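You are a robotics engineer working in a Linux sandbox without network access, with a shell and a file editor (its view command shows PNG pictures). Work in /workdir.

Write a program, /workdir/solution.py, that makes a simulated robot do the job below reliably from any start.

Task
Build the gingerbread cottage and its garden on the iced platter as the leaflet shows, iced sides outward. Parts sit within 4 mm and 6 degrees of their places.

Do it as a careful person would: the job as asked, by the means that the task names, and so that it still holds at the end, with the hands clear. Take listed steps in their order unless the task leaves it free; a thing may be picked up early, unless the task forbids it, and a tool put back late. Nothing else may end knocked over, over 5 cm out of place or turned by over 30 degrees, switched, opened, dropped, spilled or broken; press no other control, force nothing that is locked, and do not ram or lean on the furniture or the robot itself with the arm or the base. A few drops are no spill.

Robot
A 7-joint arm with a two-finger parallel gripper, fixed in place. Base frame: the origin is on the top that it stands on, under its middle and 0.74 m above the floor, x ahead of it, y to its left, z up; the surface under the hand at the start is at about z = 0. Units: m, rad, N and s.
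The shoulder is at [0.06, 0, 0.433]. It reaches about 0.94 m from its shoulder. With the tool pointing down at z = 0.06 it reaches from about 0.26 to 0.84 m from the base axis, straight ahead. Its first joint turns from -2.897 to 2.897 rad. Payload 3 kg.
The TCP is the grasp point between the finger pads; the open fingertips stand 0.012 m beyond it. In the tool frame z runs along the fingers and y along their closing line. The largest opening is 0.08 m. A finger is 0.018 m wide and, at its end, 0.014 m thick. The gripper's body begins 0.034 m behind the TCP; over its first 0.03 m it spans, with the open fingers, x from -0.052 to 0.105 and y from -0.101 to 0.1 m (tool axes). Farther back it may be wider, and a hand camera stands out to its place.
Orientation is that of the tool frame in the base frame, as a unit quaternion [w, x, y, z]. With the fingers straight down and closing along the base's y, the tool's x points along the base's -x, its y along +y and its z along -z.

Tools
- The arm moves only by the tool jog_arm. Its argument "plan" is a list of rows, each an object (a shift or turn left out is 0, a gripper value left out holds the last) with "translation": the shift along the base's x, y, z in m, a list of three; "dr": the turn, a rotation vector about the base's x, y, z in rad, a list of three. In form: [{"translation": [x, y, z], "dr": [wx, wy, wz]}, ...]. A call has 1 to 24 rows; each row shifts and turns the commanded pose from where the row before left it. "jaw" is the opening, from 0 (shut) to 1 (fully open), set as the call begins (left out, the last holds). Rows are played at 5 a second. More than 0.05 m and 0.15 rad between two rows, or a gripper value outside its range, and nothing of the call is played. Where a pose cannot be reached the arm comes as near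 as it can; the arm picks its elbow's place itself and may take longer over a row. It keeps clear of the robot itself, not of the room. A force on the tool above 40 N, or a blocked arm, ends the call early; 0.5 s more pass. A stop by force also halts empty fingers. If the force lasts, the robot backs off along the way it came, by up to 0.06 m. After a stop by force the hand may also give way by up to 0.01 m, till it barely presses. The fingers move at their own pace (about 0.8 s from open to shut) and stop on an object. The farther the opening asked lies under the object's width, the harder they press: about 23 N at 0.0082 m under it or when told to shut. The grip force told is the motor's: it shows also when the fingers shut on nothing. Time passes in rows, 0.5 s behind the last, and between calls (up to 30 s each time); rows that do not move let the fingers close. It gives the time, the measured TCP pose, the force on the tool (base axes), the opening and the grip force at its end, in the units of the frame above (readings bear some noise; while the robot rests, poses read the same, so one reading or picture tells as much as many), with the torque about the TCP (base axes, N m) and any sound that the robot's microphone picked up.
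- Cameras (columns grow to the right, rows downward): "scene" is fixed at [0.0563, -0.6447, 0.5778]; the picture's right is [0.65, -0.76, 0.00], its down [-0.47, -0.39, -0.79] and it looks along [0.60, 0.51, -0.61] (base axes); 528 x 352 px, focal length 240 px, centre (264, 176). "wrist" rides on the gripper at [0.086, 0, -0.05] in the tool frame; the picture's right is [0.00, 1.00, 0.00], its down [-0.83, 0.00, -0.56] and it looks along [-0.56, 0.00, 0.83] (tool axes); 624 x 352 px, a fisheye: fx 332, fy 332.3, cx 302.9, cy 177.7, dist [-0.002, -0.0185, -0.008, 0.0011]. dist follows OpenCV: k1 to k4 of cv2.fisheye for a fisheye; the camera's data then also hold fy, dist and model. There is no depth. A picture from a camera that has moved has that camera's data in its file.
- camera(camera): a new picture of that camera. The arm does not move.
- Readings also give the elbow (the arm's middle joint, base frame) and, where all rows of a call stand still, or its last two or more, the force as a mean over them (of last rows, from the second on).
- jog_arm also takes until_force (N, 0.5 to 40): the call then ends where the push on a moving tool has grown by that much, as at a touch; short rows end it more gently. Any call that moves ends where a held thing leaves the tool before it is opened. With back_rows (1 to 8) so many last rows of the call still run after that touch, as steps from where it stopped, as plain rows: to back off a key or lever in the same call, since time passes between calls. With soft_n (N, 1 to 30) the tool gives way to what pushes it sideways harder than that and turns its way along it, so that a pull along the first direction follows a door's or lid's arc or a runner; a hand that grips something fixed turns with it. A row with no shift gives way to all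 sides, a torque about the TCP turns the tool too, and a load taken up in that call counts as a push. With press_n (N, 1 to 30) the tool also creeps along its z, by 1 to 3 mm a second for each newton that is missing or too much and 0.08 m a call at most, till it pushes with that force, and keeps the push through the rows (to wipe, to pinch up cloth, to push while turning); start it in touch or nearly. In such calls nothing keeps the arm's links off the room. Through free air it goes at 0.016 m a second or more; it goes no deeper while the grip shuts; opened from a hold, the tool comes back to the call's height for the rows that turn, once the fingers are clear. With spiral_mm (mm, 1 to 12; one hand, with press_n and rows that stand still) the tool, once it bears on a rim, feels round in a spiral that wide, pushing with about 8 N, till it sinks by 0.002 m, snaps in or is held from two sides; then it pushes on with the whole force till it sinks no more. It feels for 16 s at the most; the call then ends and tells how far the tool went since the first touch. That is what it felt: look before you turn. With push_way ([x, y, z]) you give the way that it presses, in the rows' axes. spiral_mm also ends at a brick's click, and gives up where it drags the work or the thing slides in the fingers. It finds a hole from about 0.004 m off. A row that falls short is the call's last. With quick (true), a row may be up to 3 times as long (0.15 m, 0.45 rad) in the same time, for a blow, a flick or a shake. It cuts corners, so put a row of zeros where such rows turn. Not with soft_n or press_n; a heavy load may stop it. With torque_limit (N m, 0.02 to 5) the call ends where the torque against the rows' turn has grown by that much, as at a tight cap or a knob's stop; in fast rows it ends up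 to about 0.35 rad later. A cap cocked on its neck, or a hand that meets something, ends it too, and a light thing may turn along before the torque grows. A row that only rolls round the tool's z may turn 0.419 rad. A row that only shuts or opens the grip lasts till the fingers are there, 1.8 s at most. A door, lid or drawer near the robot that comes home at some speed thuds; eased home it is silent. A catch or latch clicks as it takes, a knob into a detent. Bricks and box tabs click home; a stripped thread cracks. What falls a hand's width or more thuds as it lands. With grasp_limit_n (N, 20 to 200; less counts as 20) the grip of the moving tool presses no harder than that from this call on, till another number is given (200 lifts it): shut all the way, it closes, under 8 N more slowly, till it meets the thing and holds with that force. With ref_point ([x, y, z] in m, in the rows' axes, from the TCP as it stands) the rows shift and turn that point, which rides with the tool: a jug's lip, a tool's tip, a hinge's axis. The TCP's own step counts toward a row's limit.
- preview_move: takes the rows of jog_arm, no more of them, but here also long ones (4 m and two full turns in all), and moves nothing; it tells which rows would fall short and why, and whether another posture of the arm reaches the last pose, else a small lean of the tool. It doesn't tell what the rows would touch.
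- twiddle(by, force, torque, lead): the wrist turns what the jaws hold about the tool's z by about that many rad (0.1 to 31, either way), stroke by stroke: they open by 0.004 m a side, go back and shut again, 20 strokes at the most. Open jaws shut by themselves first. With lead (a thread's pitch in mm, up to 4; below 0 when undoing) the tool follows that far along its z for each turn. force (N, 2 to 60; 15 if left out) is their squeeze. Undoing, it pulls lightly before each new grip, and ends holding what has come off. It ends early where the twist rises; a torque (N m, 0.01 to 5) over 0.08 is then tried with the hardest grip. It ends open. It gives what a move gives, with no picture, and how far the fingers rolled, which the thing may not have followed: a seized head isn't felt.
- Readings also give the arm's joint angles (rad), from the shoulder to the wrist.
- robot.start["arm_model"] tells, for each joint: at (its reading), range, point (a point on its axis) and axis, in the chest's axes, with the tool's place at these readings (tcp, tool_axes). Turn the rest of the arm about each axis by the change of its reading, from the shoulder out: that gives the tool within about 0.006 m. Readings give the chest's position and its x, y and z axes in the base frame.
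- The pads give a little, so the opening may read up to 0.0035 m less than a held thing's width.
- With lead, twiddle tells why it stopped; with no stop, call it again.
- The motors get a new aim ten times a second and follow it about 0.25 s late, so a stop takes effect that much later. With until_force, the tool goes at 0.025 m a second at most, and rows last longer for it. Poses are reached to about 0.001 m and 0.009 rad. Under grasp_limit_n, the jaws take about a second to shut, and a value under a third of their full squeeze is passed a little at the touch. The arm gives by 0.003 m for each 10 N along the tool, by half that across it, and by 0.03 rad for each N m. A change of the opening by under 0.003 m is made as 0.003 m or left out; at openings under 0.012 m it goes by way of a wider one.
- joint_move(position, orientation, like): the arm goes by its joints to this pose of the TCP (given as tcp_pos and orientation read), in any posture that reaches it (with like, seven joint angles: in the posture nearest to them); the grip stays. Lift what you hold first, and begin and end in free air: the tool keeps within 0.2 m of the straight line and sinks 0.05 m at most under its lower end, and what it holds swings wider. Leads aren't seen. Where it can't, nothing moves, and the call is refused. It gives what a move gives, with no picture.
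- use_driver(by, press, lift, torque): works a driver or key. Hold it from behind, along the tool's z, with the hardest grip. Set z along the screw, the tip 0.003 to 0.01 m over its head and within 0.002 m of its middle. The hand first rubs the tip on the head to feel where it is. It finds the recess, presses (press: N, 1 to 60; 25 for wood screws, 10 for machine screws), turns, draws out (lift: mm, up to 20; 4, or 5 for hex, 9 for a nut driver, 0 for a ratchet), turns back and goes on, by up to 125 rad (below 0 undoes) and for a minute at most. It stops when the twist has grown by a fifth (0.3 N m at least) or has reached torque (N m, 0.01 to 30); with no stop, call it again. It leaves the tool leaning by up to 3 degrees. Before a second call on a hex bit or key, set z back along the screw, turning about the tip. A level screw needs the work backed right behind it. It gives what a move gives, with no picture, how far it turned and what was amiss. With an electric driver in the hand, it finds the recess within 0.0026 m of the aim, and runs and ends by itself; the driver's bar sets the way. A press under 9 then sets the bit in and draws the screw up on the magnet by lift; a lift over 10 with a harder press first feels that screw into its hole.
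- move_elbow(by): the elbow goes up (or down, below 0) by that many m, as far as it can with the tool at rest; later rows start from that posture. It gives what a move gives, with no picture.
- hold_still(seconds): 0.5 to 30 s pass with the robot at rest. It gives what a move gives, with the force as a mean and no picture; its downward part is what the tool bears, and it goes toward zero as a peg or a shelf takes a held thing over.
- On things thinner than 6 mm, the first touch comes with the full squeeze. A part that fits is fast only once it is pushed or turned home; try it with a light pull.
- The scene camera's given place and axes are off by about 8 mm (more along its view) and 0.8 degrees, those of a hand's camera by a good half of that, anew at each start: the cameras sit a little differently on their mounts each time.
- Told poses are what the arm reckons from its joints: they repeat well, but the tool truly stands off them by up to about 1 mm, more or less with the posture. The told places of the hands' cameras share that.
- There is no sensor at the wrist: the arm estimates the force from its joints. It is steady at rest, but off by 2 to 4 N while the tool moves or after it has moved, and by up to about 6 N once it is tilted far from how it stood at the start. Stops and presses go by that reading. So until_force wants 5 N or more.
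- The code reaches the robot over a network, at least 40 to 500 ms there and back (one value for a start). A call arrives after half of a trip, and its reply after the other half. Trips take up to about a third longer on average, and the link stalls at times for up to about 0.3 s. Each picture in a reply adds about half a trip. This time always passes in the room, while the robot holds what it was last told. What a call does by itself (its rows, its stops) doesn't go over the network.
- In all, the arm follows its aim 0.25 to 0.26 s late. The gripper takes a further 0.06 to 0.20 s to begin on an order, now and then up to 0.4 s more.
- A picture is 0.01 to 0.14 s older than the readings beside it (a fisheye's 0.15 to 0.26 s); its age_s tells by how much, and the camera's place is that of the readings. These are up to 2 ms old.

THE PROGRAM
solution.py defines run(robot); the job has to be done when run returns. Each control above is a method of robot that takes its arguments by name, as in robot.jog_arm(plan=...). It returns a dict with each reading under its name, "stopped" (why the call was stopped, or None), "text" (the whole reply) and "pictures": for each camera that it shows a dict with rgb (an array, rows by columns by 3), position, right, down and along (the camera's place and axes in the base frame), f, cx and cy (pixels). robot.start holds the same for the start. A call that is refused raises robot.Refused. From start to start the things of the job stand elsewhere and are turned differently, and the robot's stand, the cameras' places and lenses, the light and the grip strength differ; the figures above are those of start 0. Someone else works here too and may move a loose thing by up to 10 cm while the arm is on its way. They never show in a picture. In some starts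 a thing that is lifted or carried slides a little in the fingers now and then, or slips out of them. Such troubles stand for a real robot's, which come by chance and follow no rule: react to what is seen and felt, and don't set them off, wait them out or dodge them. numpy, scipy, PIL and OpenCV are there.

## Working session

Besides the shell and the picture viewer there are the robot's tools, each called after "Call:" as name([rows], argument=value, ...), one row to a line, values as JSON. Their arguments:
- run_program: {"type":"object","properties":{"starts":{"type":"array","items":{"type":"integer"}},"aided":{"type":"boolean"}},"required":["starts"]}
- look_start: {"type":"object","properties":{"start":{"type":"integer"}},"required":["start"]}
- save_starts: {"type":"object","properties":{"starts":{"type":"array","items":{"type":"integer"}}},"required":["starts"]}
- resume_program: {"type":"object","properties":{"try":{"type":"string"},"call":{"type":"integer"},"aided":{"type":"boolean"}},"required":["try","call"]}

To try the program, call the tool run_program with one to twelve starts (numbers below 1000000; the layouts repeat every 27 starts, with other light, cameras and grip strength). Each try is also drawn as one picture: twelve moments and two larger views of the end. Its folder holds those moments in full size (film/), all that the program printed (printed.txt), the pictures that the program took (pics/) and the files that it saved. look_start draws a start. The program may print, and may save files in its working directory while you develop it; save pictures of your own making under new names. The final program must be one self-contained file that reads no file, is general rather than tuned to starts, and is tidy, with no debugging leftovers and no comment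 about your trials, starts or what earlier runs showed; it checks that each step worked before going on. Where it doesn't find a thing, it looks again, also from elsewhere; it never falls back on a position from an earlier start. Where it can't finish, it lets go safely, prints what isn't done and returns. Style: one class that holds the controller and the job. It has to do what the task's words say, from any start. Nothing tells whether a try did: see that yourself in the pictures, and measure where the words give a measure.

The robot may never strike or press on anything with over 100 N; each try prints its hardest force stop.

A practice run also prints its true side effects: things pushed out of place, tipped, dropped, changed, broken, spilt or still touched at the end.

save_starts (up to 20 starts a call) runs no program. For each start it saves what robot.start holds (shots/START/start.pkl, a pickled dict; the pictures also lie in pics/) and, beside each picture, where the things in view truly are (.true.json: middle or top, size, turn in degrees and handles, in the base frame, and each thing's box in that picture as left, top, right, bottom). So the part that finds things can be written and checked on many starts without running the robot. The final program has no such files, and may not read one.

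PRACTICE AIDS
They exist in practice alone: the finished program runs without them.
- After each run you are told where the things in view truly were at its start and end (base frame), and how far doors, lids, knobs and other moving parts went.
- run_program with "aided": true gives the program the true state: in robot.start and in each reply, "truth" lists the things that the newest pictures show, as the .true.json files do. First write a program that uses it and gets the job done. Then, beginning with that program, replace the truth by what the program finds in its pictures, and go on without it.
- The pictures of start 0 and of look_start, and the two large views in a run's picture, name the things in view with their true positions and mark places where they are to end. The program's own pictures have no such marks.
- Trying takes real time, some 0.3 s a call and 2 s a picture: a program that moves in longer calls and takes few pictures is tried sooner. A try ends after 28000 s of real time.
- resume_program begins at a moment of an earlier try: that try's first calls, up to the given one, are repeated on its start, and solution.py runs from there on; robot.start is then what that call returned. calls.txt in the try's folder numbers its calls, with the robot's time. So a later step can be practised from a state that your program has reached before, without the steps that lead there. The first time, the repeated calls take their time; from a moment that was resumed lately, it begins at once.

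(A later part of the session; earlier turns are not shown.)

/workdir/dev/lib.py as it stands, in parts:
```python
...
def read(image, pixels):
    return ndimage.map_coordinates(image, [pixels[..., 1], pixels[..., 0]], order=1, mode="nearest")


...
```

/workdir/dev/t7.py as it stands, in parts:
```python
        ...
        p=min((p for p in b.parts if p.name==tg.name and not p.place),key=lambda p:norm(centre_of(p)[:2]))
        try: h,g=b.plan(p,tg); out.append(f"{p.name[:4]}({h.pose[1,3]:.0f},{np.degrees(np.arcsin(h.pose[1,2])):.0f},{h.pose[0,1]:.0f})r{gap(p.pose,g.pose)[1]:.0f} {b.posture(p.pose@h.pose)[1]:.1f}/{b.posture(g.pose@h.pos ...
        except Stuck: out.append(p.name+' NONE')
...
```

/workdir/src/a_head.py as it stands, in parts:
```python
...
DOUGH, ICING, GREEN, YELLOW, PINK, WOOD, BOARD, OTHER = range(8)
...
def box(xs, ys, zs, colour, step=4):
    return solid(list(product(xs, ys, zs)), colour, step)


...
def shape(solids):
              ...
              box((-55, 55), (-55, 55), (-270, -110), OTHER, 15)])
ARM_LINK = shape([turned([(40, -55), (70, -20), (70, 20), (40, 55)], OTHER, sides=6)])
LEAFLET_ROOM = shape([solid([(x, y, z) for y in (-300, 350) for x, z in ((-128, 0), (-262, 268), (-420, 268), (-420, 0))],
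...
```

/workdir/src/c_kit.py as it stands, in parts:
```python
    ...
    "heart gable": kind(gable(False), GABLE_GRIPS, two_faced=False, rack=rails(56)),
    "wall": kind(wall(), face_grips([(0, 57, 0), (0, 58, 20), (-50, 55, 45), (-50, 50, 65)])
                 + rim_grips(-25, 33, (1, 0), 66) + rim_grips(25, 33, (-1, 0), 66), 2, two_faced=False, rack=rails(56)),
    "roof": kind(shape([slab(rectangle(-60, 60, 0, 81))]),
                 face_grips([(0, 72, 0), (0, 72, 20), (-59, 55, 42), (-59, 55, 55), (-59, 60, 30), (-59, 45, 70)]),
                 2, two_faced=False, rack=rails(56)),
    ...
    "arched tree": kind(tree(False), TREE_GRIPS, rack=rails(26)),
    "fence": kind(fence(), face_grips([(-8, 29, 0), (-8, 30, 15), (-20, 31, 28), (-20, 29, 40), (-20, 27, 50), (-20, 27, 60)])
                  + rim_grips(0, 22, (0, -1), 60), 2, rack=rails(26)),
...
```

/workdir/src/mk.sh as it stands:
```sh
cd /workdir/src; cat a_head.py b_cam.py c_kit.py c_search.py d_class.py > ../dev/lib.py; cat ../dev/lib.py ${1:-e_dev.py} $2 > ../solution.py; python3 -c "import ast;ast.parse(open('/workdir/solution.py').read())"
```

```bash
cd /workdir/src; python3 - <<'E'
s=open('a_head.py').read()
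a=s.index("PALM ="); b=s.index("ARM_LINK")
s=s[:a]+'''PALM = shape([box(xs, (-half, half), zs, OTHER, 8) for xs, half, zs in (
    ((-26, 26), 101, (-64, -34)), ((-33, 33), 101, (-110, -64)), ((-52, 105), 16, (-64, -34)),
    ((60, 105), 35, (-90, -34)), ((-55, 70), 50, (-270, -64)))])
'''+s[b:]
open('a_head.py','w').write(s)
s=open('c_kit.py').read()
s=s.replace("(0, 57, 0), (0, 58, 20)","(0, 59, 0), (0, 59, 20)").replace("(-20, 31, 28)","(-22, 33, 28)").replace("(0, 72, 0), (0, 72, 20), (-59, 55, 42), (-59, 55, 55), (-59, 60, 30),","(0, 73, 0), (0, 73, 20), (-59, 55, 42), (-59, 55, 55),")
open('c_kit.py','w').write(s)
E
sh mk.sh; cd ../dev; sed -i 's|{b.posture(g.pose@h.pose)\[1\]:.1f}"|{b.posture(g.pose@h.pose)[1]:.1f} c{b.room(g.pose@h.pose,20,h.width+8,p):.0f}"|' t7.py; python3 t7.py
```

```text
0 8 door(0,0,1)r0 0.6/0.7 c20 hear(0,0,1)r180 0.4/0.5 c14 wall NONE wall NONE roof(0,0,1)r98 0.9/0.9 c15 roof(-59,42,1)r98 0.7/0.8 c2 cand(0,0,1)r90 0.6/0.6 c2 fork(-16,0,1)r0 0.5/0.5 c20 arch(-16,0,1)r90 0.4/0.9 c2 fenc(-22,28,1)r180 0.5/0.8 c3 fenc(-22,28,1)r0 0.3/1.0 c3 yell(0,0,1)r0 0.2/0.5 c3 pink(0,15,1)r180 0.1/0.9 c8
1 8 door(0,0,1)r0 0.3/0.6 c20 hear(0,0,1)r180 0.4/0.4 c14 wall NONE wall NONE roof(0,0,1)r98 0.6/0.9 c15 roof(-59,42,1)r98 1.0/1.0 c2 cand(0,0,1)r90 0.5/0.5 c2 fork(-16,0,1)r0 0.6/0.6 c20 arch(-16,0,1)r90 0.5/0.9 c2 fenc(-22,28,1)r180 0.6/0.9 c3 fenc(-22,28,1)r0 0.3/0.8 c3 yell(0,0,1)r0 0.2/0.4 c3 pink(0,15,-1)r180 0.2/0.4 c8
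2 8 door(0,0,1)r0 0.6/0.7 c20 hear(0,0,1)r180 0.4/0.4 c14 wall NONE wall NONE roof(0,0,1)r98 0.9/0.8 c15 roof(-59,42,1)r98 0.7/0.9 c2 cand(0,0,1)r90 0.6/0.5 c2 fork(-16,0,1)r0 0.5/0.6 c20 arch(-16,0,1)r90 0.5/0.8 c2 fenc(-22,28,1)r180 0.6/0.9 c3 fenc(-22,28,1)r0 0.4/1.0 c3 yell(0,0,1)r0 0.2/0.6 c3 pink(0,0,-1)r0 0.5/1.0 c3
4 8 door(0,0,1)r0 0.4/0.6 c20 hear(0,0,1)r180 0.2/0.3 c14 wall NONE wall NONE roof(0,0,1)r98 0.6/0.7 c15 roof(-59,42,1)r98 0.9/1.0 c2 cand(0,0,1)r90 0.7/0.3 c2 fork(-16,0,1)r0 0.6/0.5 c20 arch(-16,0,1)r90 0.6/0.7 c2 fenc(-22,28,1)r180 0.7/0.9 c3 fenc(-22,28,1)r0 0.5/0.8 c3 yell(0,0,1)r0 0.4/0.6 c3 pink(0,0,1)r0 0.2/0.5 c3
9 8 door(0,0,1)r0 0.4/0.6 c20 hear(0,0,1)r180 0.3/0.4 c14 wall NONE wall NONE roof(0,0,1)r98 0.7/0.9 c15 roof(-59,42,1)r98 0.9/0.9 c2 cand(0,0,1)r90 0.6/0.5 c2 fork(-16,0,1)r0 0.5/0.5 c20 arch(-16,0,1)r90 0.5/0.9 c2 fenc(-22,28,1)r180 0.6/0.8 c3 fenc(-22,28,1)r0 0.3/0.9 c3 yell(0,0,1)r0 0.2/0.5 c3 pink(0,15,-1)r180 0.4/0.3 c8
22 9 door(0,0,1)r0 0.4/0.6 c20 hear(0,0,1)r180 0.3/0.4 c14 wall NONE wall NONE roof(0,0,1)r98 0.7/0.8 c15 roof(-59,42,1)r98 0.8/1.0 c2 cand(0,0,1)r90 0.6/0.4 c2 fork(-16,0,1)r0 0.6/0.5 c20 arch(-16,0,1)r90 0.5/0.7 c2 fenc(-22,28,1)r180 0.7/0.9 c3 fenc(-22,28,1)r0 0.5/0.8 c3 yell(0,0,1)r0 0.3/0.6 c3 pink(0,0,1)r0 0.1/0.5 c3
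```

```bash
cd /workdir; ls; ls src dev; wc -l src/*; cat src/a_head.py
```

```text
dev
m_scene.png
m_wrist.png
pics
runs
shots
solution.py
src
start0
tab.py
tab2.py
v.png
v2.png
dev:
ba0.py
ba1.py
ba2.py
ba3.py
base.py
cal4.pkl
cal4b.pkl
cam.py
col.py
col2.py
data.py
e1.py
e2.py
e3.py
e4.py
edge.py
jm.py
kin.py
lg.py
lib.py
mont.py
reach.py
rect.py
t1.py
t2.py
t3.py
t4.py
t5.py
t6.py
t7.py
t8.py
z1.py

src:
a_head.py
b_cam.py
c_kit.py
c_search.py
d_class.py
e_dev.py
e_run.py
mk.sh
  221 src/a_head.py
  177 src/b_cam.py
   81 src/c_kit.py
  135 src/c_search.py
  484 src/d_class.py
   54 src/e_dev.py
    4 src/e_run.py
    1 src/mk.sh
 1157 total
"""Builds the gingerbread cottage and its garden on the iced platter.

Lengths are in mm, poses are 4 x 4 matrices in the base frame.  Every part is a union of
convex solids; the same model serves to find it in the hand camera's pictures, to keep the
hand clear of it and to check where it sits.  A part's frame has its origin in the middle of
its foot, x out of its iced face, y along its foot and z up.  The platter's frame has its
origin on the table under its middle, x toward the garden front and y along its long side.
"""
from functools import lru_cache
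from itertools import product

import cv2
import numpy as np
from scipy import ndimage
from scipy.optimize import least_squares
from scipy.spatial import ConvexHull
from scipy.spatial.transform import Rotation

inv = np.linalg.inv
norm = np.linalg.norm
UP = np.array([0.0, 0.0, 1.0])


class Record:
    """A bundle of named values."""

    def __init__(self, **values):
        self.__dict__.update(values)


def frame(x=0, y=0, z=0, yaw=0, pitch=0, roll=0):
    pose = np.eye(4)
    pose[:3, :3] = Rotation.from_euler("ZYX", [yaw, pitch, roll], degrees=True).as_matrix()
    pose[:3, 3] = x, y, z
    return pose


def carry_points(pose, points):
    return np.asarray(points) @ pose[:3, :3].T + pose[:3, 3]


def shifted(pose, shift):
    return frame(*shift) @ pose


def twist(step, about=(0, 0, 0)):
    """The motion by step (a shift and a rotation vector) about a point."""
    pose = np.eye(4)
    pose[:3, :3] = cv2.Rodrigues(np.array(step[3:], float))[0]
    pose[:3, 3] = step[:3] + np.asarray(about) - pose[:3, :3] @ about
    return pose


def turn_between(start, end):
    return Rotation.from_matrix(end[:3, :3] @ start[:3, :3].T).as_rotvec()


def gap(first, second, at=(0, 0, 0)):
    """Distance (mm, at a point of the body) and angle (degrees) between two poses."""
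    return (norm(carry_points(first, at) - carry_points(second, at)),
            np.degrees(norm(turn_between(first, second))))


def unit(vectors):
    return vectors / np.maximum(norm(vectors, axis=-1, keepdims=True), 1e-9)


# ---------------------------------------------------------------- shapes

DOUGH, ICING, GREEN, YELLOW, PINK, WOOD, BOARD, OTHER = range(8)


def solid(corners, colour, step=2.5):
    """A convex solid: its planes, and points along its edges with the two faces that meet there."""
    hull = ConvexHull(corners)
    edges = []
    for i, neighbours in enumerate(hull.neighbors):
        for k, j in enumerate(neighbours):
            first, second = hull.equations[i, :3], hull.equations[j, :3]
            if i < j and first @ second < 0.9999:
                a, b = hull.points[np.delete(hull.simplices[i], k)]
                count = int(np.ceil(norm(b - a) / step))
                edges += [(a + (b - a) * (n + 0.5) / count, unit(b - a), first, second) for n in range(count)]
    centre = (hull.min_bound + hull.max_bound) / 2
    return Record(planes=np.unique(hull.equations.round(5), axis=0), edges=np.array(edges), colour=colour,
                  corners=hull.points[hull.vertices], low=hull.min_bound, high=hull.max_bound,
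                  centre=centre, radius=norm(hull.points - centre, axis=1).max())


def box(xs, ys, zs, colour, step=4):
    return solid(list(product(xs, ys, zs)), colour, step)


def slab(outline, colour=DOUGH, half=4.0, bevel=0.8):
    """A convex piece of a plate with bevelled edges, from its outline in (y, z)."""
    outline = np.array(outline, float)
    outline = outline[ConvexHull(outline).vertices]
    along = unit(np.roll(outline, -1, 0) - outline)
    after = along[:, ::-1] * [-1, 1]
    before = np.roll(after, 1, 0)
    inset = outline + bevel * (before + after) / (1 + (before * after).sum(1, keepdims=True))
    return solid([(side * x, y, z) for side in (-1, 1) for x, ring in ((half - bevel, outline), (half, inset))
                  for y, z in ring], colour)


def turned(profile, colour, at=(0, 0, 0), sides=16):
    """A solid of revolution about z, from (radius, z) pairs."""
    angles = np.arange(sides) * 2 * np.pi / sides
    return solid([(r * np.cos(a) + at[0], r * np.sin(a) + at[1], z + at[2]) for r, z in profile for a in angles], colour)


def mirrored(*outlines):
    return [slab([(side * y, z) for y, z in outline]) for outline in outlines for side in (-1, 1)]


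def rectangle(y0, y1, z0, z1):
    return [(y0, z0), (y1, z0), (y1, z1), (y0, z1)]


def depth_inside(solids, points):
    """How deep points lie in a union of solids (below zero: about how far outside)."""
    return np.max([-(points @ s.planes[:, :3].T + s.planes[:, 3]).max(-1) for s in solids], axis=0)


def shape(solids):
    edges = np.concatenate([s.edges for s in solids])
    colours = np.concatenate([np.full(len(s.edges), s.colour) for s in solids])
    corners = np.concatenate([s.corners for s in solids])
    low, high = corners.min(0), corners.max(0)
    cloud = np.r_[corners, edges[:, 0]]
    cloud = cloud[np.unique(np.round(cloud / 2), axis=0, return_index=True)[1]]
    return Record(solids=solids, edges=edges, colours=colours, corners=corners, cloud=cloud, low=low, high=high,
                  centre=(low + high) / 2, radius=norm(high - low) / 2)


def clearance(movers, obstacles, enough):
    """The least distance between two lists of bodies, up to enough."""
    for mover, obstacle in product(movers, obstacles):
        apart = norm(centre_of(mover) - centre_of(obstacle)) - mover.shape.radius - obstacle.shape.radius
        for one, other in ((mover, obstacle), (obstacle, mover)) if apart < enough else ():
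            points = carry_points(inv(other.pose) @ one.pose, one.shape.cloud)
            points = points[((points > other.shape.low - enough) & (points < other.shape.high + enough)).all(1)]
            if len(points):
                low, high = points.min(0) - max(enough, 0), points.max(0) + max(enough, 0)
                near = [s for s in other.shape.solids if (s.high > low).all() and (s.low < high).all()]
                enough = min(enough, -depth_inside(near, points).max()) if near else enough
    return enough


def centre_of(body):
    return carry_points(body.pose, body.shape.centre)


def gable(door):
    middle = [slab([(-35.3, 45), (35.3, 45), (35.3, 82.7), (0, 118), (-35.3, 82.7)])]
    sides = mirrored([(44.7, 0), (62, 0), (62, 56), (44.7, 73.3)], [(60, 51), (70.3, 61.3), (65, 66.6), (54.7, 56.3)])
    if door:
        return shape(middle + sides + mirrored(rectangle(13, 62, 0, 32), rectangle(13, 35.3, 0, 60),
                                               [(13, 34), (20, 34), (20, 50), (2, 50), (2, 45)]))
    return shape(middle + sides + [slab(rectangle(-62, 62, 0, 32)), slab(rectangle(-35.3, 35.3, 0, 60))])


def wall():
    return shape([slab(rectangle(-58, 58, 34, 66)), slab(rectangle(-33.3, 33.3, 0, 66))] + mirrored(rectangle(42.7, 58, 0, 66)))


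def tree(forked):
    crown = [(28 * np.cos(a), 60 + 28 * np.sin(a)) for a in np.radians(np.linspace(-80.3, 80.3, 13))]
    sides = mirrored(crown[:-1] + [(7, 87), (4.7, 85)], rectangle(4.7, 12, 0, 45), [(4.7, 0), (22, 0), (22, 10), (12, 20), (4.7, 20)])
    bridge = rectangle(-12, 12, 0, 43) if forked else [(-12, 45), (12, 45), (12, 84), (4.7, 87.6), (-4.7, 87.6), (-12, 84)]
    return shape(sides + [slab(bridge)])


def fence():
    pickets = [slab([(y - 7.5, 0), (y + 7.5, 0), (y + 7.5, 29.5), (y, 38.5), (y - 7.5, 29.5)]) for y in (-22.5, -7.5, 7.5, 22.5)]
    return shape(pickets + [slab(rectangle(-30, 30, 0, 29.5))])


def lollipop(colour):
    head = [(13 * np.sin(a), 55 + 13 * np.cos(a)) for a in np.radians(np.arange(0, 360, 45))]
    return shape([slab(head, colour, half=3.3), turned([(1.3, 0), (2.5, 3), (2.5, 45)], ICING)])


def candy_stick():
    angles = np.radians(np.arange(0, 360, 15))
    return shape([solid([(6 * np.sin(a), y, 6 + 6 * np.cos(a)) for y in (-60, 60) for a in angles], ICING)])


def rails(half):
    return shape([solid([(side * x, y, z) for y in (-half, half) for x, z in ((4.7, 0), (4.7, 10), (12.7, 10), (12.7, 0))],
                        WOOD) for side in (-1, 1)])


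SOCKETS = [(-63, -45, 66.2), (13, -45, 66.2), (-40, 100, 26.1), (73, -95, 34.2), (73, 5, 34.2)]
GUMDROPS = [(60, 75), (40, 118)]
BOARD_TOP, PLATTER_TOP = 12.0, 24.0
BEADS = np.array([(x + dx, y + end * (half - dy), 26.8) for x, y, half in SOCKETS for end in (-1, 1)
                  for dx, dy in [(side * 8.1, 6.5 + 4.3 * k) for side in (-1, 1) for k in range(3)]
                  + [(5.1 * k, 0) for k in (-1, 0, 1)]])


def platter():
    bead = [(3.65 * np.cos(a), 5.6 * np.sin(a)) for a in np.radians([-30, 0, 25, 50, 75])]
    return shape([box((-95, 95), (-140, 140), (BOARD_TOP, PLATTER_TOP), WOOD)]
                 + [turned(bead, ICING, at, 10) for at in BEADS]
                 + [turned([(11, 24), (11, 38)], GREEN, (x, y, 0), 24) for x, y in GUMDROPS])


@lru_cache(maxsize=None)
def fingers(opening):
    return shape([solid([(x * wide, side * (opening / 2 + y), z) for x in (-1, 1)
                         for wide, thick, z in ((9, 14, 12), (11, 24, -34)) for y in (0, thick)], OTHER)
                  for side in (-1, 1)])


PALM = shape([box(xs, (-half, half), zs, OTHER, 8) for xs, half, zs in (
    ((-26, 26), 101, (-64, -34)), ((-33, 33), 101, (-110, -64)), ((-52, 105), 16, (-64, -34)),
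    ((60, 105), 35, (-90, -34)), ((-55, 70), 50, (-270, -64)))])
ARM_LINK = shape([turned([(40, -55), (70, -20), (70, 20), (40, 55)], OTHER, sides=6)])
LEAFLET_ROOM = shape([solid([(x, y, z) for y in (-300, 350) for x, z in ((-128, 0), (-262, 268), (-420, 268), (-420, 0))],
                            OTHER, 15)])
```

```bash
cd /workdir; cat src/b_cam.py; cat src/c_kit.py
```

```text
# ---------------------------------------------------------------- pictures

def make_view(picture, mount):
    """A hand camera picture with its lens and its pose, corrected by the camera's mounting error."""
    u, _, v = np.linalg.svd(np.array([picture["right"], picture["down"], picture["along"]]).T)
    told = frame(*np.array(picture["position"]) * 1000)
    told[:3, :3] = u @ v
    return Record(told=told, pose=told @ mount, rgb=np.asarray(picture["rgb"], np.float32),
                  focal=np.array([picture["f"], picture.get("fy", picture["f"])]),
                  middle=np.array([picture["cx"], picture["cy"]]), lens=np.r_[np.array(picture["dist"])[::-1], 1])


def project(view, points):
    local = (points - view.pose[:3, 3]) @ view.pose[:3, :3]
    radius = np.maximum(np.hypot(local[..., 0], local[..., 1]), 1e-9)
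    angle = np.minimum(np.arctan2(radius, local[..., 2]), 1.45)
    return local[..., :2] * (angle * np.polyval(view.lens, angle * angle) / radius)[..., None] * view.focal + view.middle


def rays_of(view, pixels):
    flat = (pixels - view.middle) / view.focal
    angle = bent = norm(flat, axis=-1)
    for _ in range(6):
        angle = bent / np.polyval(view.lens, np.minimum(angle, 1.45) ** 2)
    return np.concatenate([unit(flat) * np.sin(angle)[..., None], np.cos(angle)[..., None]], -1) @ view.pose[:3, :3].T


def in_picture(view, pixels, border=3):
    return ((pixels > border) & (pixels < np.array(view.rgb.shape[1::-1]) - 1 - border)).all(-1)


def read(image, pixels):
    return ndimage.map_coordinates(image, [pixels[..., 1], pixels[..., 0]], order=1, mode="nearest")


def cast(eye, rays, bodies):
    """Distance to, body index of and colour of what each ray meets first."""
    depth, owner, colour = np.full(len(rays), np.inf), np.full(len(rays), -1), np.full(len(rays), OTHER)

    def passing(origin, directions, ball):
        toward = ball.centre - origin
        return np.flatnonzero(directions @ toward > np.sqrt(toward @ toward - ball.radius ** 2)
                              if norm(toward) > ball.radius else np.ones(len(directions), bool))

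    for index, body in enumerate(bodies):
        origin, local = carry_points(inv(body.pose), eye), rays @ body.pose[:3, :3]
        near = passing(origin, local, body.shape)
        local = local[near]
        for piece in body.shape.solids if len(near) else []:
            some = passing(origin, local, piece)
            if len(some):
                rate = local[some] @ piece.planes[:, :3].T
                reach = -(piece.planes[:, :3] @ origin + piece.planes[:, 3]) / np.where(rate == 0, 1e-12, rate)
                enter, leave = np.where(rate < 0, reach, 0).max(1), np.where(rate >= 0, reach, np.inf).min(1)
                hit = (enter < leave) & (enter < depth[near[some]])
                which = near[some[hit]]
                depth[which], owner[which], colour[which] = enter[hit], index, piece.colour
    return depth, owner, colour


def render(view, bodies, step=2):
    """What the model expects at every step-th pixel."""
    rows, columns = view.rgb.shape[:2]
    pixels = np.stack(np.meshgrid(np.arange(0, columns, step), np.arange(0, rows, step)), -1)
    layers = cast(view.pose[:3, 3], rays_of(view, pixels.reshape(-1, 2)), bodies)
    return [layer.reshape(pixels.shape[:2]) for layer in layers]


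def ramp(value, low, high):
    return np.clip((value - low) / (high - low), 0, 1)


def classify(view, board_colour):
    """Adds to a view how much each pixel looks like each colour of the kit, judged against the board."""
    view.tone = (cv2.GaussianBlur(view.rgb, (0, 0), 0.7) + 2) / (board_colour + 2)
    red, blue = (np.log(view.tone[..., k] / view.tone[..., 1]) for k in (0, 2))
    view.like = {BOARD: ramp(red, 0.08, 0.33), DOUGH: ramp(red, 0.46, 0.58) * ramp(-blue, 0.18, 0.38),
                 ICING: ramp(-red, -0.45, -0.3) * ramp(np.log(view.tone[..., 2]), -0.5, 0.7),
                 GREEN: ramp(-red, 0.02, 0.2) * ramp(-blue, 0.1, 0.35),
                 YELLOW: ramp(-blue, 0.5, 0.85) * ramp(-red, -0.56, -0.46) * ramp(red, 0.1, 0.25),
                 PINK: ramp(red, 0.45, 0.65) * ramp(blue, 0.12, 0.3)}
    return view


def outline_of(view, body, bodies):
    """The body's silhouette points that stand out against what lies behind them."""
    eye = view.pose[:3, 3]
    edges = body.shape.edges @ body.pose[:3, :3].T
    sight = edges[:, 0] + body.pose[:3, 3] - eye
    keep = ((edges[:, 2] * sight).sum(1) * (edges[:, 3] * sight).sum(1) < 0) & (body.shape.colours < WOOD)
    edges, sight, colours = edges[keep], sight[keep], body.shape.colours[keep]
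    normal = np.cross(edges[:, 1], unit(sight))
    keep = (norm(normal, axis=1) > 0.25) & in_picture(view, project(view, eye + sight))
    edges, sight, colours, normal = edges[keep], sight[keep], colours[keep], unit(normal[keep])
    normal *= np.sign((normal * (edges[:, 2] + edges[:, 3])).sum(1))[:, None]
    distance = norm(sight, axis=1)
    aside = normal * distance[:, None] / view.focal[0]
    depth, _, colour = cast(eye, unit(np.r_[sight - 0.3 * aside, sight + 2 * aside]), bodies)
    depth, behind = depth.reshape(2, -1), colour.reshape(2, -1)[1]
    keep = (depth[0] > distance - 10) & (depth[1] > distance - 0.5) & (behind != colours)
    colours = np.where((colours == DOUGH) & (behind == BOARD), BOARD, colours)
    return eye + sight[keep], normal[keep], edges[keep, 1], colours[keep]


def match_outline(view, body, bodies, reach):
    """Looks for the silhouette in the picture, up to reach pixels across it."""
    points, normal, tangent, colours = outline_of(view, body, bodies)
    pixels = project(view, points)
    across = unit(project(view, points + 0.1 * tangent) - pixels)[:, ::-1] * [1, -1]
    scale = ((project(view, points + 0.1 * normal) - pixels) * across).sum(1) / 0.1
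    across, scale = across * np.sign(scale)[:, None], abs(scale)
    steps = np.arange(-reach - 2, reach + 2.01, 0.5)
    lines = pixels[:, None] + steps[:, None] * across[:, None]
    like = np.zeros(lines.shape[:2])
    for colour in np.unique(colours):
        like[colours == colour] = read(view.like[colour], lines[colours == colour])
    tone = np.stack([read(view.tone[..., k], lines) for k in range(3)], -1)
    drop = np.clip(like[:, :-6] - like[:, 6:], 0, 1)
    sharp = norm(tone[:, 2:-4] - tone[:, 4:-2], axis=-1) * np.minimum(drop, 0.4)
    steps = steps[3:-3]
    best = np.clip((drop * np.sqrt(sharp) * np.exp(-0.5 * (steps / reach) ** 2)).argmax(1), 2, len(steps) - 3)
    rows = np.arange(len(best))
    best = np.clip(best - 2 + sharp[rows[:, None], best[:, None] + np.arange(-2, 3)].argmax(1), 1, len(steps) - 2)
    a, b, c = (sharp[rows, best + k] for k in (-1, 0, 1))
    offset = steps[best] + np.clip(0.25 * (a - c) / np.minimum(a - 2 * b + c, -1e-9), -0.5, 0.5)
    found = (drop[rows, best] > 0.25) & (b >= a) & (b >= c)
    return Record(points=points[found], normal=normal[found], scale=scale[found], offset=offset[found],
                  expected=len(points), all=pixels)


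def hand_in(view):
    return Record(shape=view.fingers, pose=view.pose @ view.to_tool)


def fit(views, free, scenery, reaches=(6, 4, 3, 2), drift=(1.0, 0.002)):
    """Moves the free bodies till their silhouettes lie on the pictures' edges.

    free lists (body, slack, pivot): the body may give by about slack (mm and rad along its own
    axes) about that point of it.  Views after the first may give by drift, as the arm's told pose
    is a little off, and all of them by mount.  Sets each body's share of matched edge points.
    """
    first_view = 6 * len(free)
    slack = np.concatenate([give for _, give in free] + [np.repeat(drift, 3)] * len(views))
    total = np.zeros(len(slack))
    for reach in reaches:
        rows, offsets = [], []
        for k, view in enumerate(views):
            bodies = scenery + [body for body, _ in free] + [hand_in(view)]
            for i, (body, _) in enumerate(free):
                seen = match_outline(view, body, bodies, reach)
                pull = seen.normal * seen.scale[:, None]

                def moving(axes, about):
                    return np.c_[pull @ axes, np.cross(seen.points - about, pull) @ axes]

                row = np.zeros((len(pull), len(slack)))
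                row[:, 6 * i:6 * i + 6] = moving(body.pose[:3, :3], centre_of(body))
                row[:, first_view + 6 * k:first_view + 6 * k + 6] = -moving(view.pose[:3, :3], view.pose[:3, 3])
                rows.append(row)
                offsets.append(seen.offset)
        rows, offsets = np.concatenate(rows) * slack, np.concatenate(offsets)
        step = np.zeros(len(slack))
        for spread in np.geomspace(reach, max(0.6, reach / 5), 8):
            weighted = rows.T / (1 + ((offsets - rows @ step) / spread) ** 2) ** 2 / 2
            step = np.linalg.solve(weighted @ rows + np.eye(len(slack)), weighted @ offsets - total)
        total += step
        step = (step * slack).reshape(-1, 6)
        for (body, _), move in zip(free, step):
            body.pose = body.pose @ twist(move, body.shape.centre)
        for view, move in zip(views, step[len(free):]):
            view.pose = view.pose @ twist(move)
    for body, _ in free:
        seen = [match_outline(view, body, scenery + [b for b, _ in free] + [hand_in(view)], 3) for view in views]
        body.matched = sum((abs(s.offset) < 1.2).sum() for s in seen)
        body.share = body.matched / max(1, sum(s.expected for s in seen))


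# ---------------------------------------------------------------- the kit and the leaflet's steps

def grip(at, along, closing, width):
    """A way to hold a part: the tool's pose in the part's frame, and the width between the pads."""
    pose = frame(*at)
    pose[:3, :3] = np.array([np.cross(closing, along), closing, along]).T
    return Record(pose=pose, width=width, by_faces=abs(closing[0]) > 0.9)


def face_grips(spots, width=8):
    """Grips on the two faces, from (y, z, lean of the fingers in the part's plane)."""
    return [grip((0, mirror * y, z), np.array([0, mirror * np.sin(np.radians(lean)), -np.cos(np.radians(lean))]),
                 np.array([side, 0, 0]), width)
            for y, z, lean in spots for mirror in ((1, -1) if y or lean else (1,)) for side in (1, -1)]


def rim_grips(y, z, toward, width):
    """Grips across the rim at (y, z) for a part that lies flat; the fingers lean toward that direction."""
    grips, toward = [], np.array([0, *toward])
    for lean, face, side in product(np.radians([45, 35, 55, 25]), (1, -1), (1, -1)):
        out = np.array([face, 0, 0])
        along = toward * np.sin(lean) - out * np.cos(lean)
        corner = 12 * along - 9 * (toward * np.cos(lean) + out * np.sin(lean))
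        grips.append(grip([0, y, z] - 3.5 * out - corner, along, side * np.cross(out, toward), width))
    return grips


def kind(body_shape, grips, count=1, colour=DOUGH, two_faced=True, rack=None):
    return Record(shape=body_shape, grips=grips, count=count, colour=colour, two_faced=two_faced, rack=rack)


GABLE_GRIPS = face_grips([(0, 98, 0), (0, 98, 20), (-10, 90, 40), (-25, 70, 65)]) + rim_grips(0, 81.5, (0, -1), 70.6)
TREE_GRIPS = (face_grips([(-16, 72, 0), (-16, 72, 15), (-16, 72, 30), (-16, 68, 50)]) + rim_grips(0, 60, (0, -1), 56))
LOLLIPOP_GRIPS = face_grips([(0, 57, lean) for lean in (0, 15, 25, 35, 50)], 7) + rim_grips(0, 55, (0, -1), 26)
HOLDER = shape([turned([(10, 0), (10, 16)], WOOD)])
KINDS = {
    "door gable": kind(gable(True), GABLE_GRIPS, two_faced=False, rack=rails(56)),
    "heart gable": kind(gable(False), GABLE_GRIPS, two_faced=False, rack=rails(56)),
    "wall": kind(wall(), face_grips([(0, 59, 0), (0, 59, 20), (-50, 55, 45), (-50, 50, 65)])
                 + rim_grips(-25, 33, (1, 0), 66) + rim_grips(25, 33, (-1, 0), 66), 2, two_faced=False, rack=rails(56)),
    "roof": kind(shape([slab(rectangle(-60, 60, 0, 81))]),
                 face_grips([(0, 73, 0), (0, 73, 20), (-59, 55, 42), (-59, 55, 55), (-59, 45, 70)]),
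                 2, two_faced=False, rack=rails(56)),
    "candy stick": kind(candy_stick(), face_grips([(0, 13.5, 0), (0, 14.5, 15), (0, 15.5, 30)], 12), colour=ICING),
    "forked tree": kind(tree(True), TREE_GRIPS, rack=rails(26)),
    "arched tree": kind(tree(False), TREE_GRIPS, rack=rails(26)),
    "fence": kind(fence(), face_grips([(-8, 29, 0), (-8, 30, 15), (-22, 33, 28), (-20, 29, 40), (-20, 27, 50), (-20, 27, 60)])
                  + rim_grips(0, 22, (0, -1), 60), 2, rack=rails(26)),
    "yellow lollipop": kind(lollipop(YELLOW), LOLLIPOP_GRIPS, colour=YELLOW, rack=HOLDER),
    "pink lollipop": kind(lollipop(PINK), LOLLIPOP_GRIPS, colour=PINK, rack=HOLDER),
}


def place(name, pose, depth, way=UP, above=(0, 0, 0)):
    """Where a part belongs.  It comes in against way, is guided for the last depth mm,
    and first lands by above (in its own axes) off its place."""
    return Record(name=name, pose=pose, depth=depth, way=np.array(way), above=np.array(above))


def roof_place(side):
    pose = frame(-25, -45 + side * 60.8, 86.8, yaw=90 * side, pitch=-45)
    return place("roof", pose, 10, pose[:3, 0], (0, 0, 3))


LEAFLET = [
    place("door gable", frame(13, -45, PLATTER_TOP), 9),
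    place("heart gable", frame(-63, -45, PLATTER_TOP, yaw=180), 9),
    place("wall", frame(-25, -5, PLATTER_TOP, yaw=90), 83),
    place("wall", frame(-25, -85, PLATTER_TOP, yaw=-90), 83),
    roof_place(-1),
    roof_place(1),
    place("candy stick", frame(-25, -45, 144, yaw=90), 8),
    place("forked tree", frame(-40, 100, PLATTER_TOP), 9),
    place("arched tree", frame(-40, 100, PLATTER_TOP, yaw=90), 88),
    place("fence", frame(73, 5, PLATTER_TOP), 9),
    place("fence", frame(73, -95, PLATTER_TOP), 9),
    place("yellow lollipop", frame(*GUMDROPS[0], PLATTER_TOP), 14),
    place("pink lollipop", frame(*GUMDROPS[1], PLATTER_TOP), 14),
]
```

```bash
cd /workdir; cat src/c_search.py; cat src/e_dev.py; cat src/e_run.py; cat dev/t7.py
```

```text
# ---------------------------------------------------------------- searching

def spot_platter(view):
    """The platter's rough pose from the pattern of its icing beads, and how well that fits."""
    cell, count, half = 4.0, 150, 42
    white = view.rgb.min(-1) + 2
    white = ramp(cv2.GaussianBlur(white, (0, 0), 1) / cv2.GaussianBlur(white, (0, 0), 10), 1.2, 2).astype(np.float32)
    steps = np.arange(-count, count + 1) * cell
    xs, ys = np.meshgrid(steps + view.pose[0, 3], steps + view.pose[1, 3], indexing="ij")
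    pixels = project(view, np.stack([xs, ys, np.full_like(xs, 29)], -1))
    top_view = cv2.GaussianBlur((read(white, pixels) * in_picture(view, pixels)).astype(np.float32), (0, 0), 1)
    best = (0, None)
    for yaw in range(0, 360, 2):
        pattern = np.zeros((2 * half + 1, 2 * half + 1), np.float32)
        np.add.at(pattern, tuple((np.round(carry_points(frame(yaw=yaw), BEADS)[:, :2] / cell).astype(int) + half).T), 1)
        pattern = cv2.GaussianBlur(pattern, (0, 0), 1.2)
        score = cv2.matchTemplate(top_view, pattern, cv2.TM_CCOEFF_NORMED)
        score *= cv2.matchTemplate(top_view, pattern, cv2.TM_CCORR) > 0.1 * pattern.sum()
        i, j = np.unravel_index(score.argmax(), score.shape)
        if score[i, j] > best[0]:
            best = (score[i, j], frame(xs[i + half, j + half], ys[i + half, j + half], 0, yaw))
    return best


def board_colour_in(view, platter_pose):
    beside = [(x, y, BOARD_TOP) for x in range(-80, 81, 10) for y in (-160, 160)] + [(115, y, BOARD_TOP) for y in range(-130, 131, 10)]
    pixels = project(view, carry_points(platter_pose, beside))
    return np.array([np.median(read(view.rgb[..., k], pixels[in_picture(view, pixels)])) for k in range(3)])


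def colour_masks(view):
    """Which pixels may show a part of each colour."""
    red = np.log(view.tone[..., 0] / view.tone[..., 1])
    dough = (view.like[DOUGH] > 0.3) | (view.like[GREEN] > 0.5)
    white = (view.like[ICING] > 0.6) & (red > 0.03) & (red < 0.27)
    masks = {DOUGH: dough, ICING: white, YELLOW: view.like[YELLOW] > 0.3, PINK: view.like[PINK] > 0.3}
    return {colour: cv2.dilate(cv2.morphologyEx(mask.astype(np.uint8), cv2.MORPH_CLOSE, np.ones((5, 5))), np.ones((2, 2)))
            for colour, mask in masks.items()}


def carve(views, known, corner, size, cell=3.0):
    """For each colour, the cells of a box that look so from all sides and are not explained by known bodies."""
    counts = np.ceil(np.array(size) / cell).astype(int)
    points = carry_points(corner, np.indices(counts).reshape(3, -1).T * cell).astype(np.float32)
    colours = (DOUGH, ICING, YELLOW, PINK)
    misses, fresh = np.zeros((2, len(colours), len(points)), np.int8)
    for view in views:
        depth, _, shown = render(view, known + [hand_in(view)])
        depth = ndimage.minimum_filter(depth, 3)
        masks = colour_masks(view)
        alive = np.flatnonzero((misses < 2).any(0))
        pixels = project(view, points[alive])
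        alive, (us, vs) = alive[in_picture(view, pixels)], np.round(pixels[in_picture(view, pixels)]).astype(int).T
        seen = norm(points[alive] - view.pose[:3, 3], axis=1) < depth[vs // 2, us // 2] + 2
        for k, colour in enumerate(colours):
            explained = ndimage.binary_dilation(np.isin(shown, (colour, GREEN)), iterations=2)[vs // 2, us // 2]
            misses[k, alive] += seen & (masks[colour][vs, us] == 0)
            fresh[k, alive] += seen & (masks[colour][vs, us] > 0) & ~explained
    full = (fresh >= 2) * np.where(misses == 0, 1, 0.5 * (misses == 1) * (fresh >= 4))
    return Record(corner=corner, cell=cell, grids={c: grid.reshape(counts).astype(np.float32) for c, grid in zip(colours, full)})


@lru_cache(maxsize=None)
def probes(name):
    """Points in a part's middle plane: inside it, with their colours, and just outside its outline."""
    body = KINDS[name].shape
    step = 2 if len(body.solids) < 3 and KINDS[name].colour != DOUGH else 3
    points = np.array([(0, y, z) for y in np.arange(-78, 79, step) for z in np.arange(-9, 129, step)], float)
    depths = np.array([depth_inside([s], points) for s in body.solids])
    inside, outside = np.flatnonzero(depths.max(0) > 1.5), np.flatnonzero((depths.max(0) < -2.5) & (depths.max(0) > -7))
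    outside = outside[points[outside, 2] > 10] if KINDS[name].rack else outside
    inside, outside = (np.random.default_rng(0).permutation(some)[:110] for some in (inside, outside))
    return points[inside], np.array([s.colour for s in body.solids])[depths.argmax(0)[inside]], points[outside]


def seek(name, hull, grids, upright, rng):
    """The pose in which a part fills the carved cells best, by a random search that narrows down."""
    inside, colours, outside = probes(name)
    main, centre = KINDS[name].colour, KINDS[name].shape.centre
    cells = np.argwhere(hull.grids[main] == 1) * hull.cell
    if not len(cells):
        return 0, None

    def filled(colour, points):
        index = np.round(points / hull.cell).astype(int)
        return grids[colour][tuple(np.clip(index[..., k], 0, grids[colour].shape[k] - 1) for k in range(3))].mean(1)

    def rate(turns, places):
        at = lambda points: np.einsum("nij,pj->npi", turns.as_matrix(), points - centre, optimize=True) + places[:, None]
        return np.mean([filled(c, at(inside[colours == c])) for c in np.unique(colours)], axis=0) - filled(main, at(outside))

    count = 20000
    angles = np.c_[rng.uniform(0, 360, count), rng.choice([0, 90, -90, 45, -45], count) + rng.normal(0, 15, count),
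                   rng.choice([0, 0, 0, 45, -45, 90, -90, 180], count)]
    turns = Rotation.from_euler("ZYX", angles * (1, not upright, not upright), degrees=True)
    places = cells[rng.integers(len(cells), size=count)] - turns.apply(rng.choice(inside[colours == main], count) - centre)
    if upright:
        places[:, 2] = centre[2] + BOARD_TOP
    for spread in np.geomspace(6, 0.7, 12):
        scores = rate(turns, places)
        order = np.argsort(-scores)
        distinct = order[np.sort(np.unique(np.round(places[order] / (4 * spread)), axis=0, return_index=True)[1])]
        parents = np.repeat(distinct[:50], 40)
        noise = rng.normal(0, spread, (len(parents), 6)) * [1, 1, not upright, not upright, not upright, 1]
        noise[::40] = 0
        turns = Rotation.from_rotvec(noise[:, 3:] / KINDS[name].shape.radius) * turns[parents]
        places = places[parents] + noise[:, :3]
    pose = frame(*places[0])
    pose[:3, :3] = turns[0].as_matrix()
    return scores.max(), hull.corner @ pose @ frame(*-centre)


def erase(hull, body, margin):
    for grid in hull.grids.values():
        cells = np.argwhere(grid > 0)
        near = depth_inside(body.shape.solids, carry_points(inv(body.pose) @ hull.corner, cells * hull.cell)) > -margin
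        grid[tuple(cells[near].T)] = 0


def iced_side(part, views, bodies):
    """+1 or -1: which face of a part shows the thin white lines."""
    inside = np.array(list(product([0], np.arange(-55, 56, 2.0), np.arange(14, 112, 2.0))))
    inside = inside[depth_inside(part.shape.solids, inside) > 3.5]
    samples = {1: [], -1: []}
    for view, side in product(views, samples):
        sight = carry_points(part.pose, inside + [4.5 * side, 0, 0]) - view.pose[:3, 3]
        pixels = project(view, view.pose[:3, 3] + sight)
        clear = cast(view.pose[:3, 3], unit(sight), bodies + [hand_in(view)])[0] > norm(sight, axis=1)
        clear &= in_picture(view, pixels) & (unit(sight) @ part.pose[:3, 0] * side < -0.2)
        blue = view.tone[..., 2]
        samples[side] += list(read(blue / cv2.morphologyEx(blue, cv2.MORPH_OPEN, np.ones((7, 7))), pixels[clear]) > 2.2)
    white = {side: (np.sum(found) + 0.03 * 100) / (len(found) + 100) for side, found in samples.items()}
    return 1 if white[1] >= white[-1] else -1


import pickle, time, traceback
class Proxy:
    def __init__(s, r):
        s.r = r; s.start = r.start; s.Refused = r.Refused; s.n = 0; s.t = 0; s.truth = {}; s.last = r.start
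        s.f = open('log.txt', 'w'); s.calls = open('calls.pkl', 'wb'); s.b = None; pickle.dump(('start', {}, r.start), s.calls)
    def log(s, *a):
        print(f'[{s.n} {s.t:.0f}]', *a, file=s.f, flush=True)
    def __getattr__(s, name):
        def call(**k):
            s.n += 1
            try: r = getattr(s.r, name)(**k)
            except s.r.Refused as e:
                s.log('REFUSED', name, str(e)[:200]); pickle.dump((name, k, str(e)), s.calls); raise
            pickle.dump((name, k, r), s.calls); s.calls.flush(); s.t = r.get('t', s.t); s.last = r
            if r['stopped'] or 'heard' in r['text']: s.log('STOP', name, (r['stopped'] or '')[:130], r.get('wrist_force'), [l for l in r['text'].split('\n') if 'heard' in l])
            return r
        return call
def six(M): return np.round(np.r_[M[:3, 3], np.degrees(Rotation.from_matrix(M[:3, :3]).as_rotvec())], 1)
class Dev(CottageBuilder):
    def rel(s, M): return six(inv(s.platter.pose) @ M)
    def true(s, part):
        tr = s.robot.last.get('truth')
        if not tr: return ''
        tr = tr if isinstance(tr, list) else tr['things']
        c = [t for t in tr if all(w in t['name'] for w in part.name.split())]
        if not c: return ''
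        t = min(c, key=lambda t: norm(np.array(t['centre']) * 1000 - centre_of(part)))
        return f"true {np.round(carry_points(inv(s.platter.pose), np.array(t['centre']) * 1000))} y{t['yaw']} t{t['tilt']}"
    def calibrate(s):
        r = super().calibrate(); s.robot.log('cal', len(r), six(s.mount), six(s.platter.pose), s.board_colour); return r
    def recognise(s, views, upright):
        t = time.time(); r = super().recognise(views, upright)
        for p in r: s.robot.log(' found', p.name, s.rel(p.pose), p.matched, round(p.share, 2), s.true(p))
        s.robot.log('recognise', len(views), upright, round(time.time() - t, 1)); return r
    def plan(s, part, target):
        t = time.time(); h, g = super().plan(part, target); s.robot.log('plan', part.name, 'grip', np.round(h.pose[:3, 3]), np.round(h.pose[:3, 2], 2), h.pose[:3, 1], 'goal', s.rel(g.pose), round(time.time() - t, 1)); return h, g
    def measure(s, part, hold):
        P = part.pose
        try: super().measure(part, hold)
        finally: s.robot.log(' meas', part.name, s.rel(part.pose), 'd', six(inv(P) @ part.pose), part.matched, round(part.share, 2), 'arm', np.round((s.tool - s.told)[:3, 3], 1), s.true(part))
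    def swing_to(s, goal, joints):
        if s.held: s.robot.log(' SWING with part')
        return super().swing_to(goal, joints)
    def let_go(s, opening):
        p = s.held
        if p: s.robot.log(' release', s.rel(p.pose), s.robot.last.get('wrist_force'), 'arm', np.round((s.tool - s.told)[:3, 3], 1), s.platter.matched, s.true(p))
        super().let_go(opening)
def run(robot):
    np.set_printoptions(suppress=True, linewidth=200); t = time.time(); P = Proxy(robot); b = Dev(P)
    try: b.build()
    except BaseException: P.log(traceback.format_exc()); print('EXC')
    P.log('end', round(time.time() - t))


def run(robot):
    CottageBuilder(robot).build()
import sys,pickle,time
exec(open('../solution.py').read())
np.set_printoptions(precision=2,suppress=True,linewidth=200)
LAYS={0:(520,235,0),1:(420,335,0),2:(520,185,0),4:(498.5,-95.5,-45),9:(470,285,0),22:(470,235,0)}
RACK=[('door gable',-5,-285),('heart gable',-85,-285),('wall',0,250),('wall',80,250),('roof',80,-285),('roof',160,-285),('candy stick',165,0),('forked tree',-85,210),('arched tree',-85,315),('fence',160,210),('fence',160,315),('yellow lollipop',0,360),('pink lollipop',80,360)]
def world(s):
    b=CottageBuilder(Record(start=pickle.load(open('../shots/0/start.pkl','rb')))); x,y,a=LAYS[s]; W=frame(x,y,0,a)
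    b.platter=Record(shape=platter(),pose=W); b.furniture=[b.platter,Record(shape=shape([box((-120,200),(-390,390),(0,12),BOARD,8)]),pose=W),Record(shape=shape([box((-600,300),(-800,800),(-40,0),OTHER,50)]),pose=W)]
    b.parts=[Record(name=n,shape=KINDS[n].shape,pose=W@frame(x,y,21 if 'stick' in n else 12),found=True,place=None) for n,x,y in RACK]
    b.racks=[Record(shape=KINDS[p.name].rack,pose=p.pose.copy(),name=p.name) for p in b.parts if KINDS[p.name].rack]
    return b,W
if __name__=='__main__':
  for s in LAYS:
    b,W=world(s); t=time.time(); out=[]
    for tg in LEAFLET:
        p=min((p for p in b.parts if p.name==tg.name and not p.place),key=lambda p:norm(centre_of(p)[:2]))
        try: h,g=b.plan(p,tg); out.append(f"{p.name[:4]}({h.pose[1,3]:.0f},{np.degrees(np.arcsin(h.pose[1,2])):.0f},{h.pose[0,1]:.0f})r{gap(p.pose,g.pose)[1]:.0f} {b.posture(p.pose@h.pose)[1]:.1f}/{b.posture(g.pose@h.pose)[1]:.1f} c{b.room(g.pose@h.pose,20,h.width+8,p):.0f}")
        except Stuck: out.append(p.name+' NONE')
        p.pose=W@tg.pose; p.place=tg
    print(s,round(time.time()-t),' '.join(out))
```

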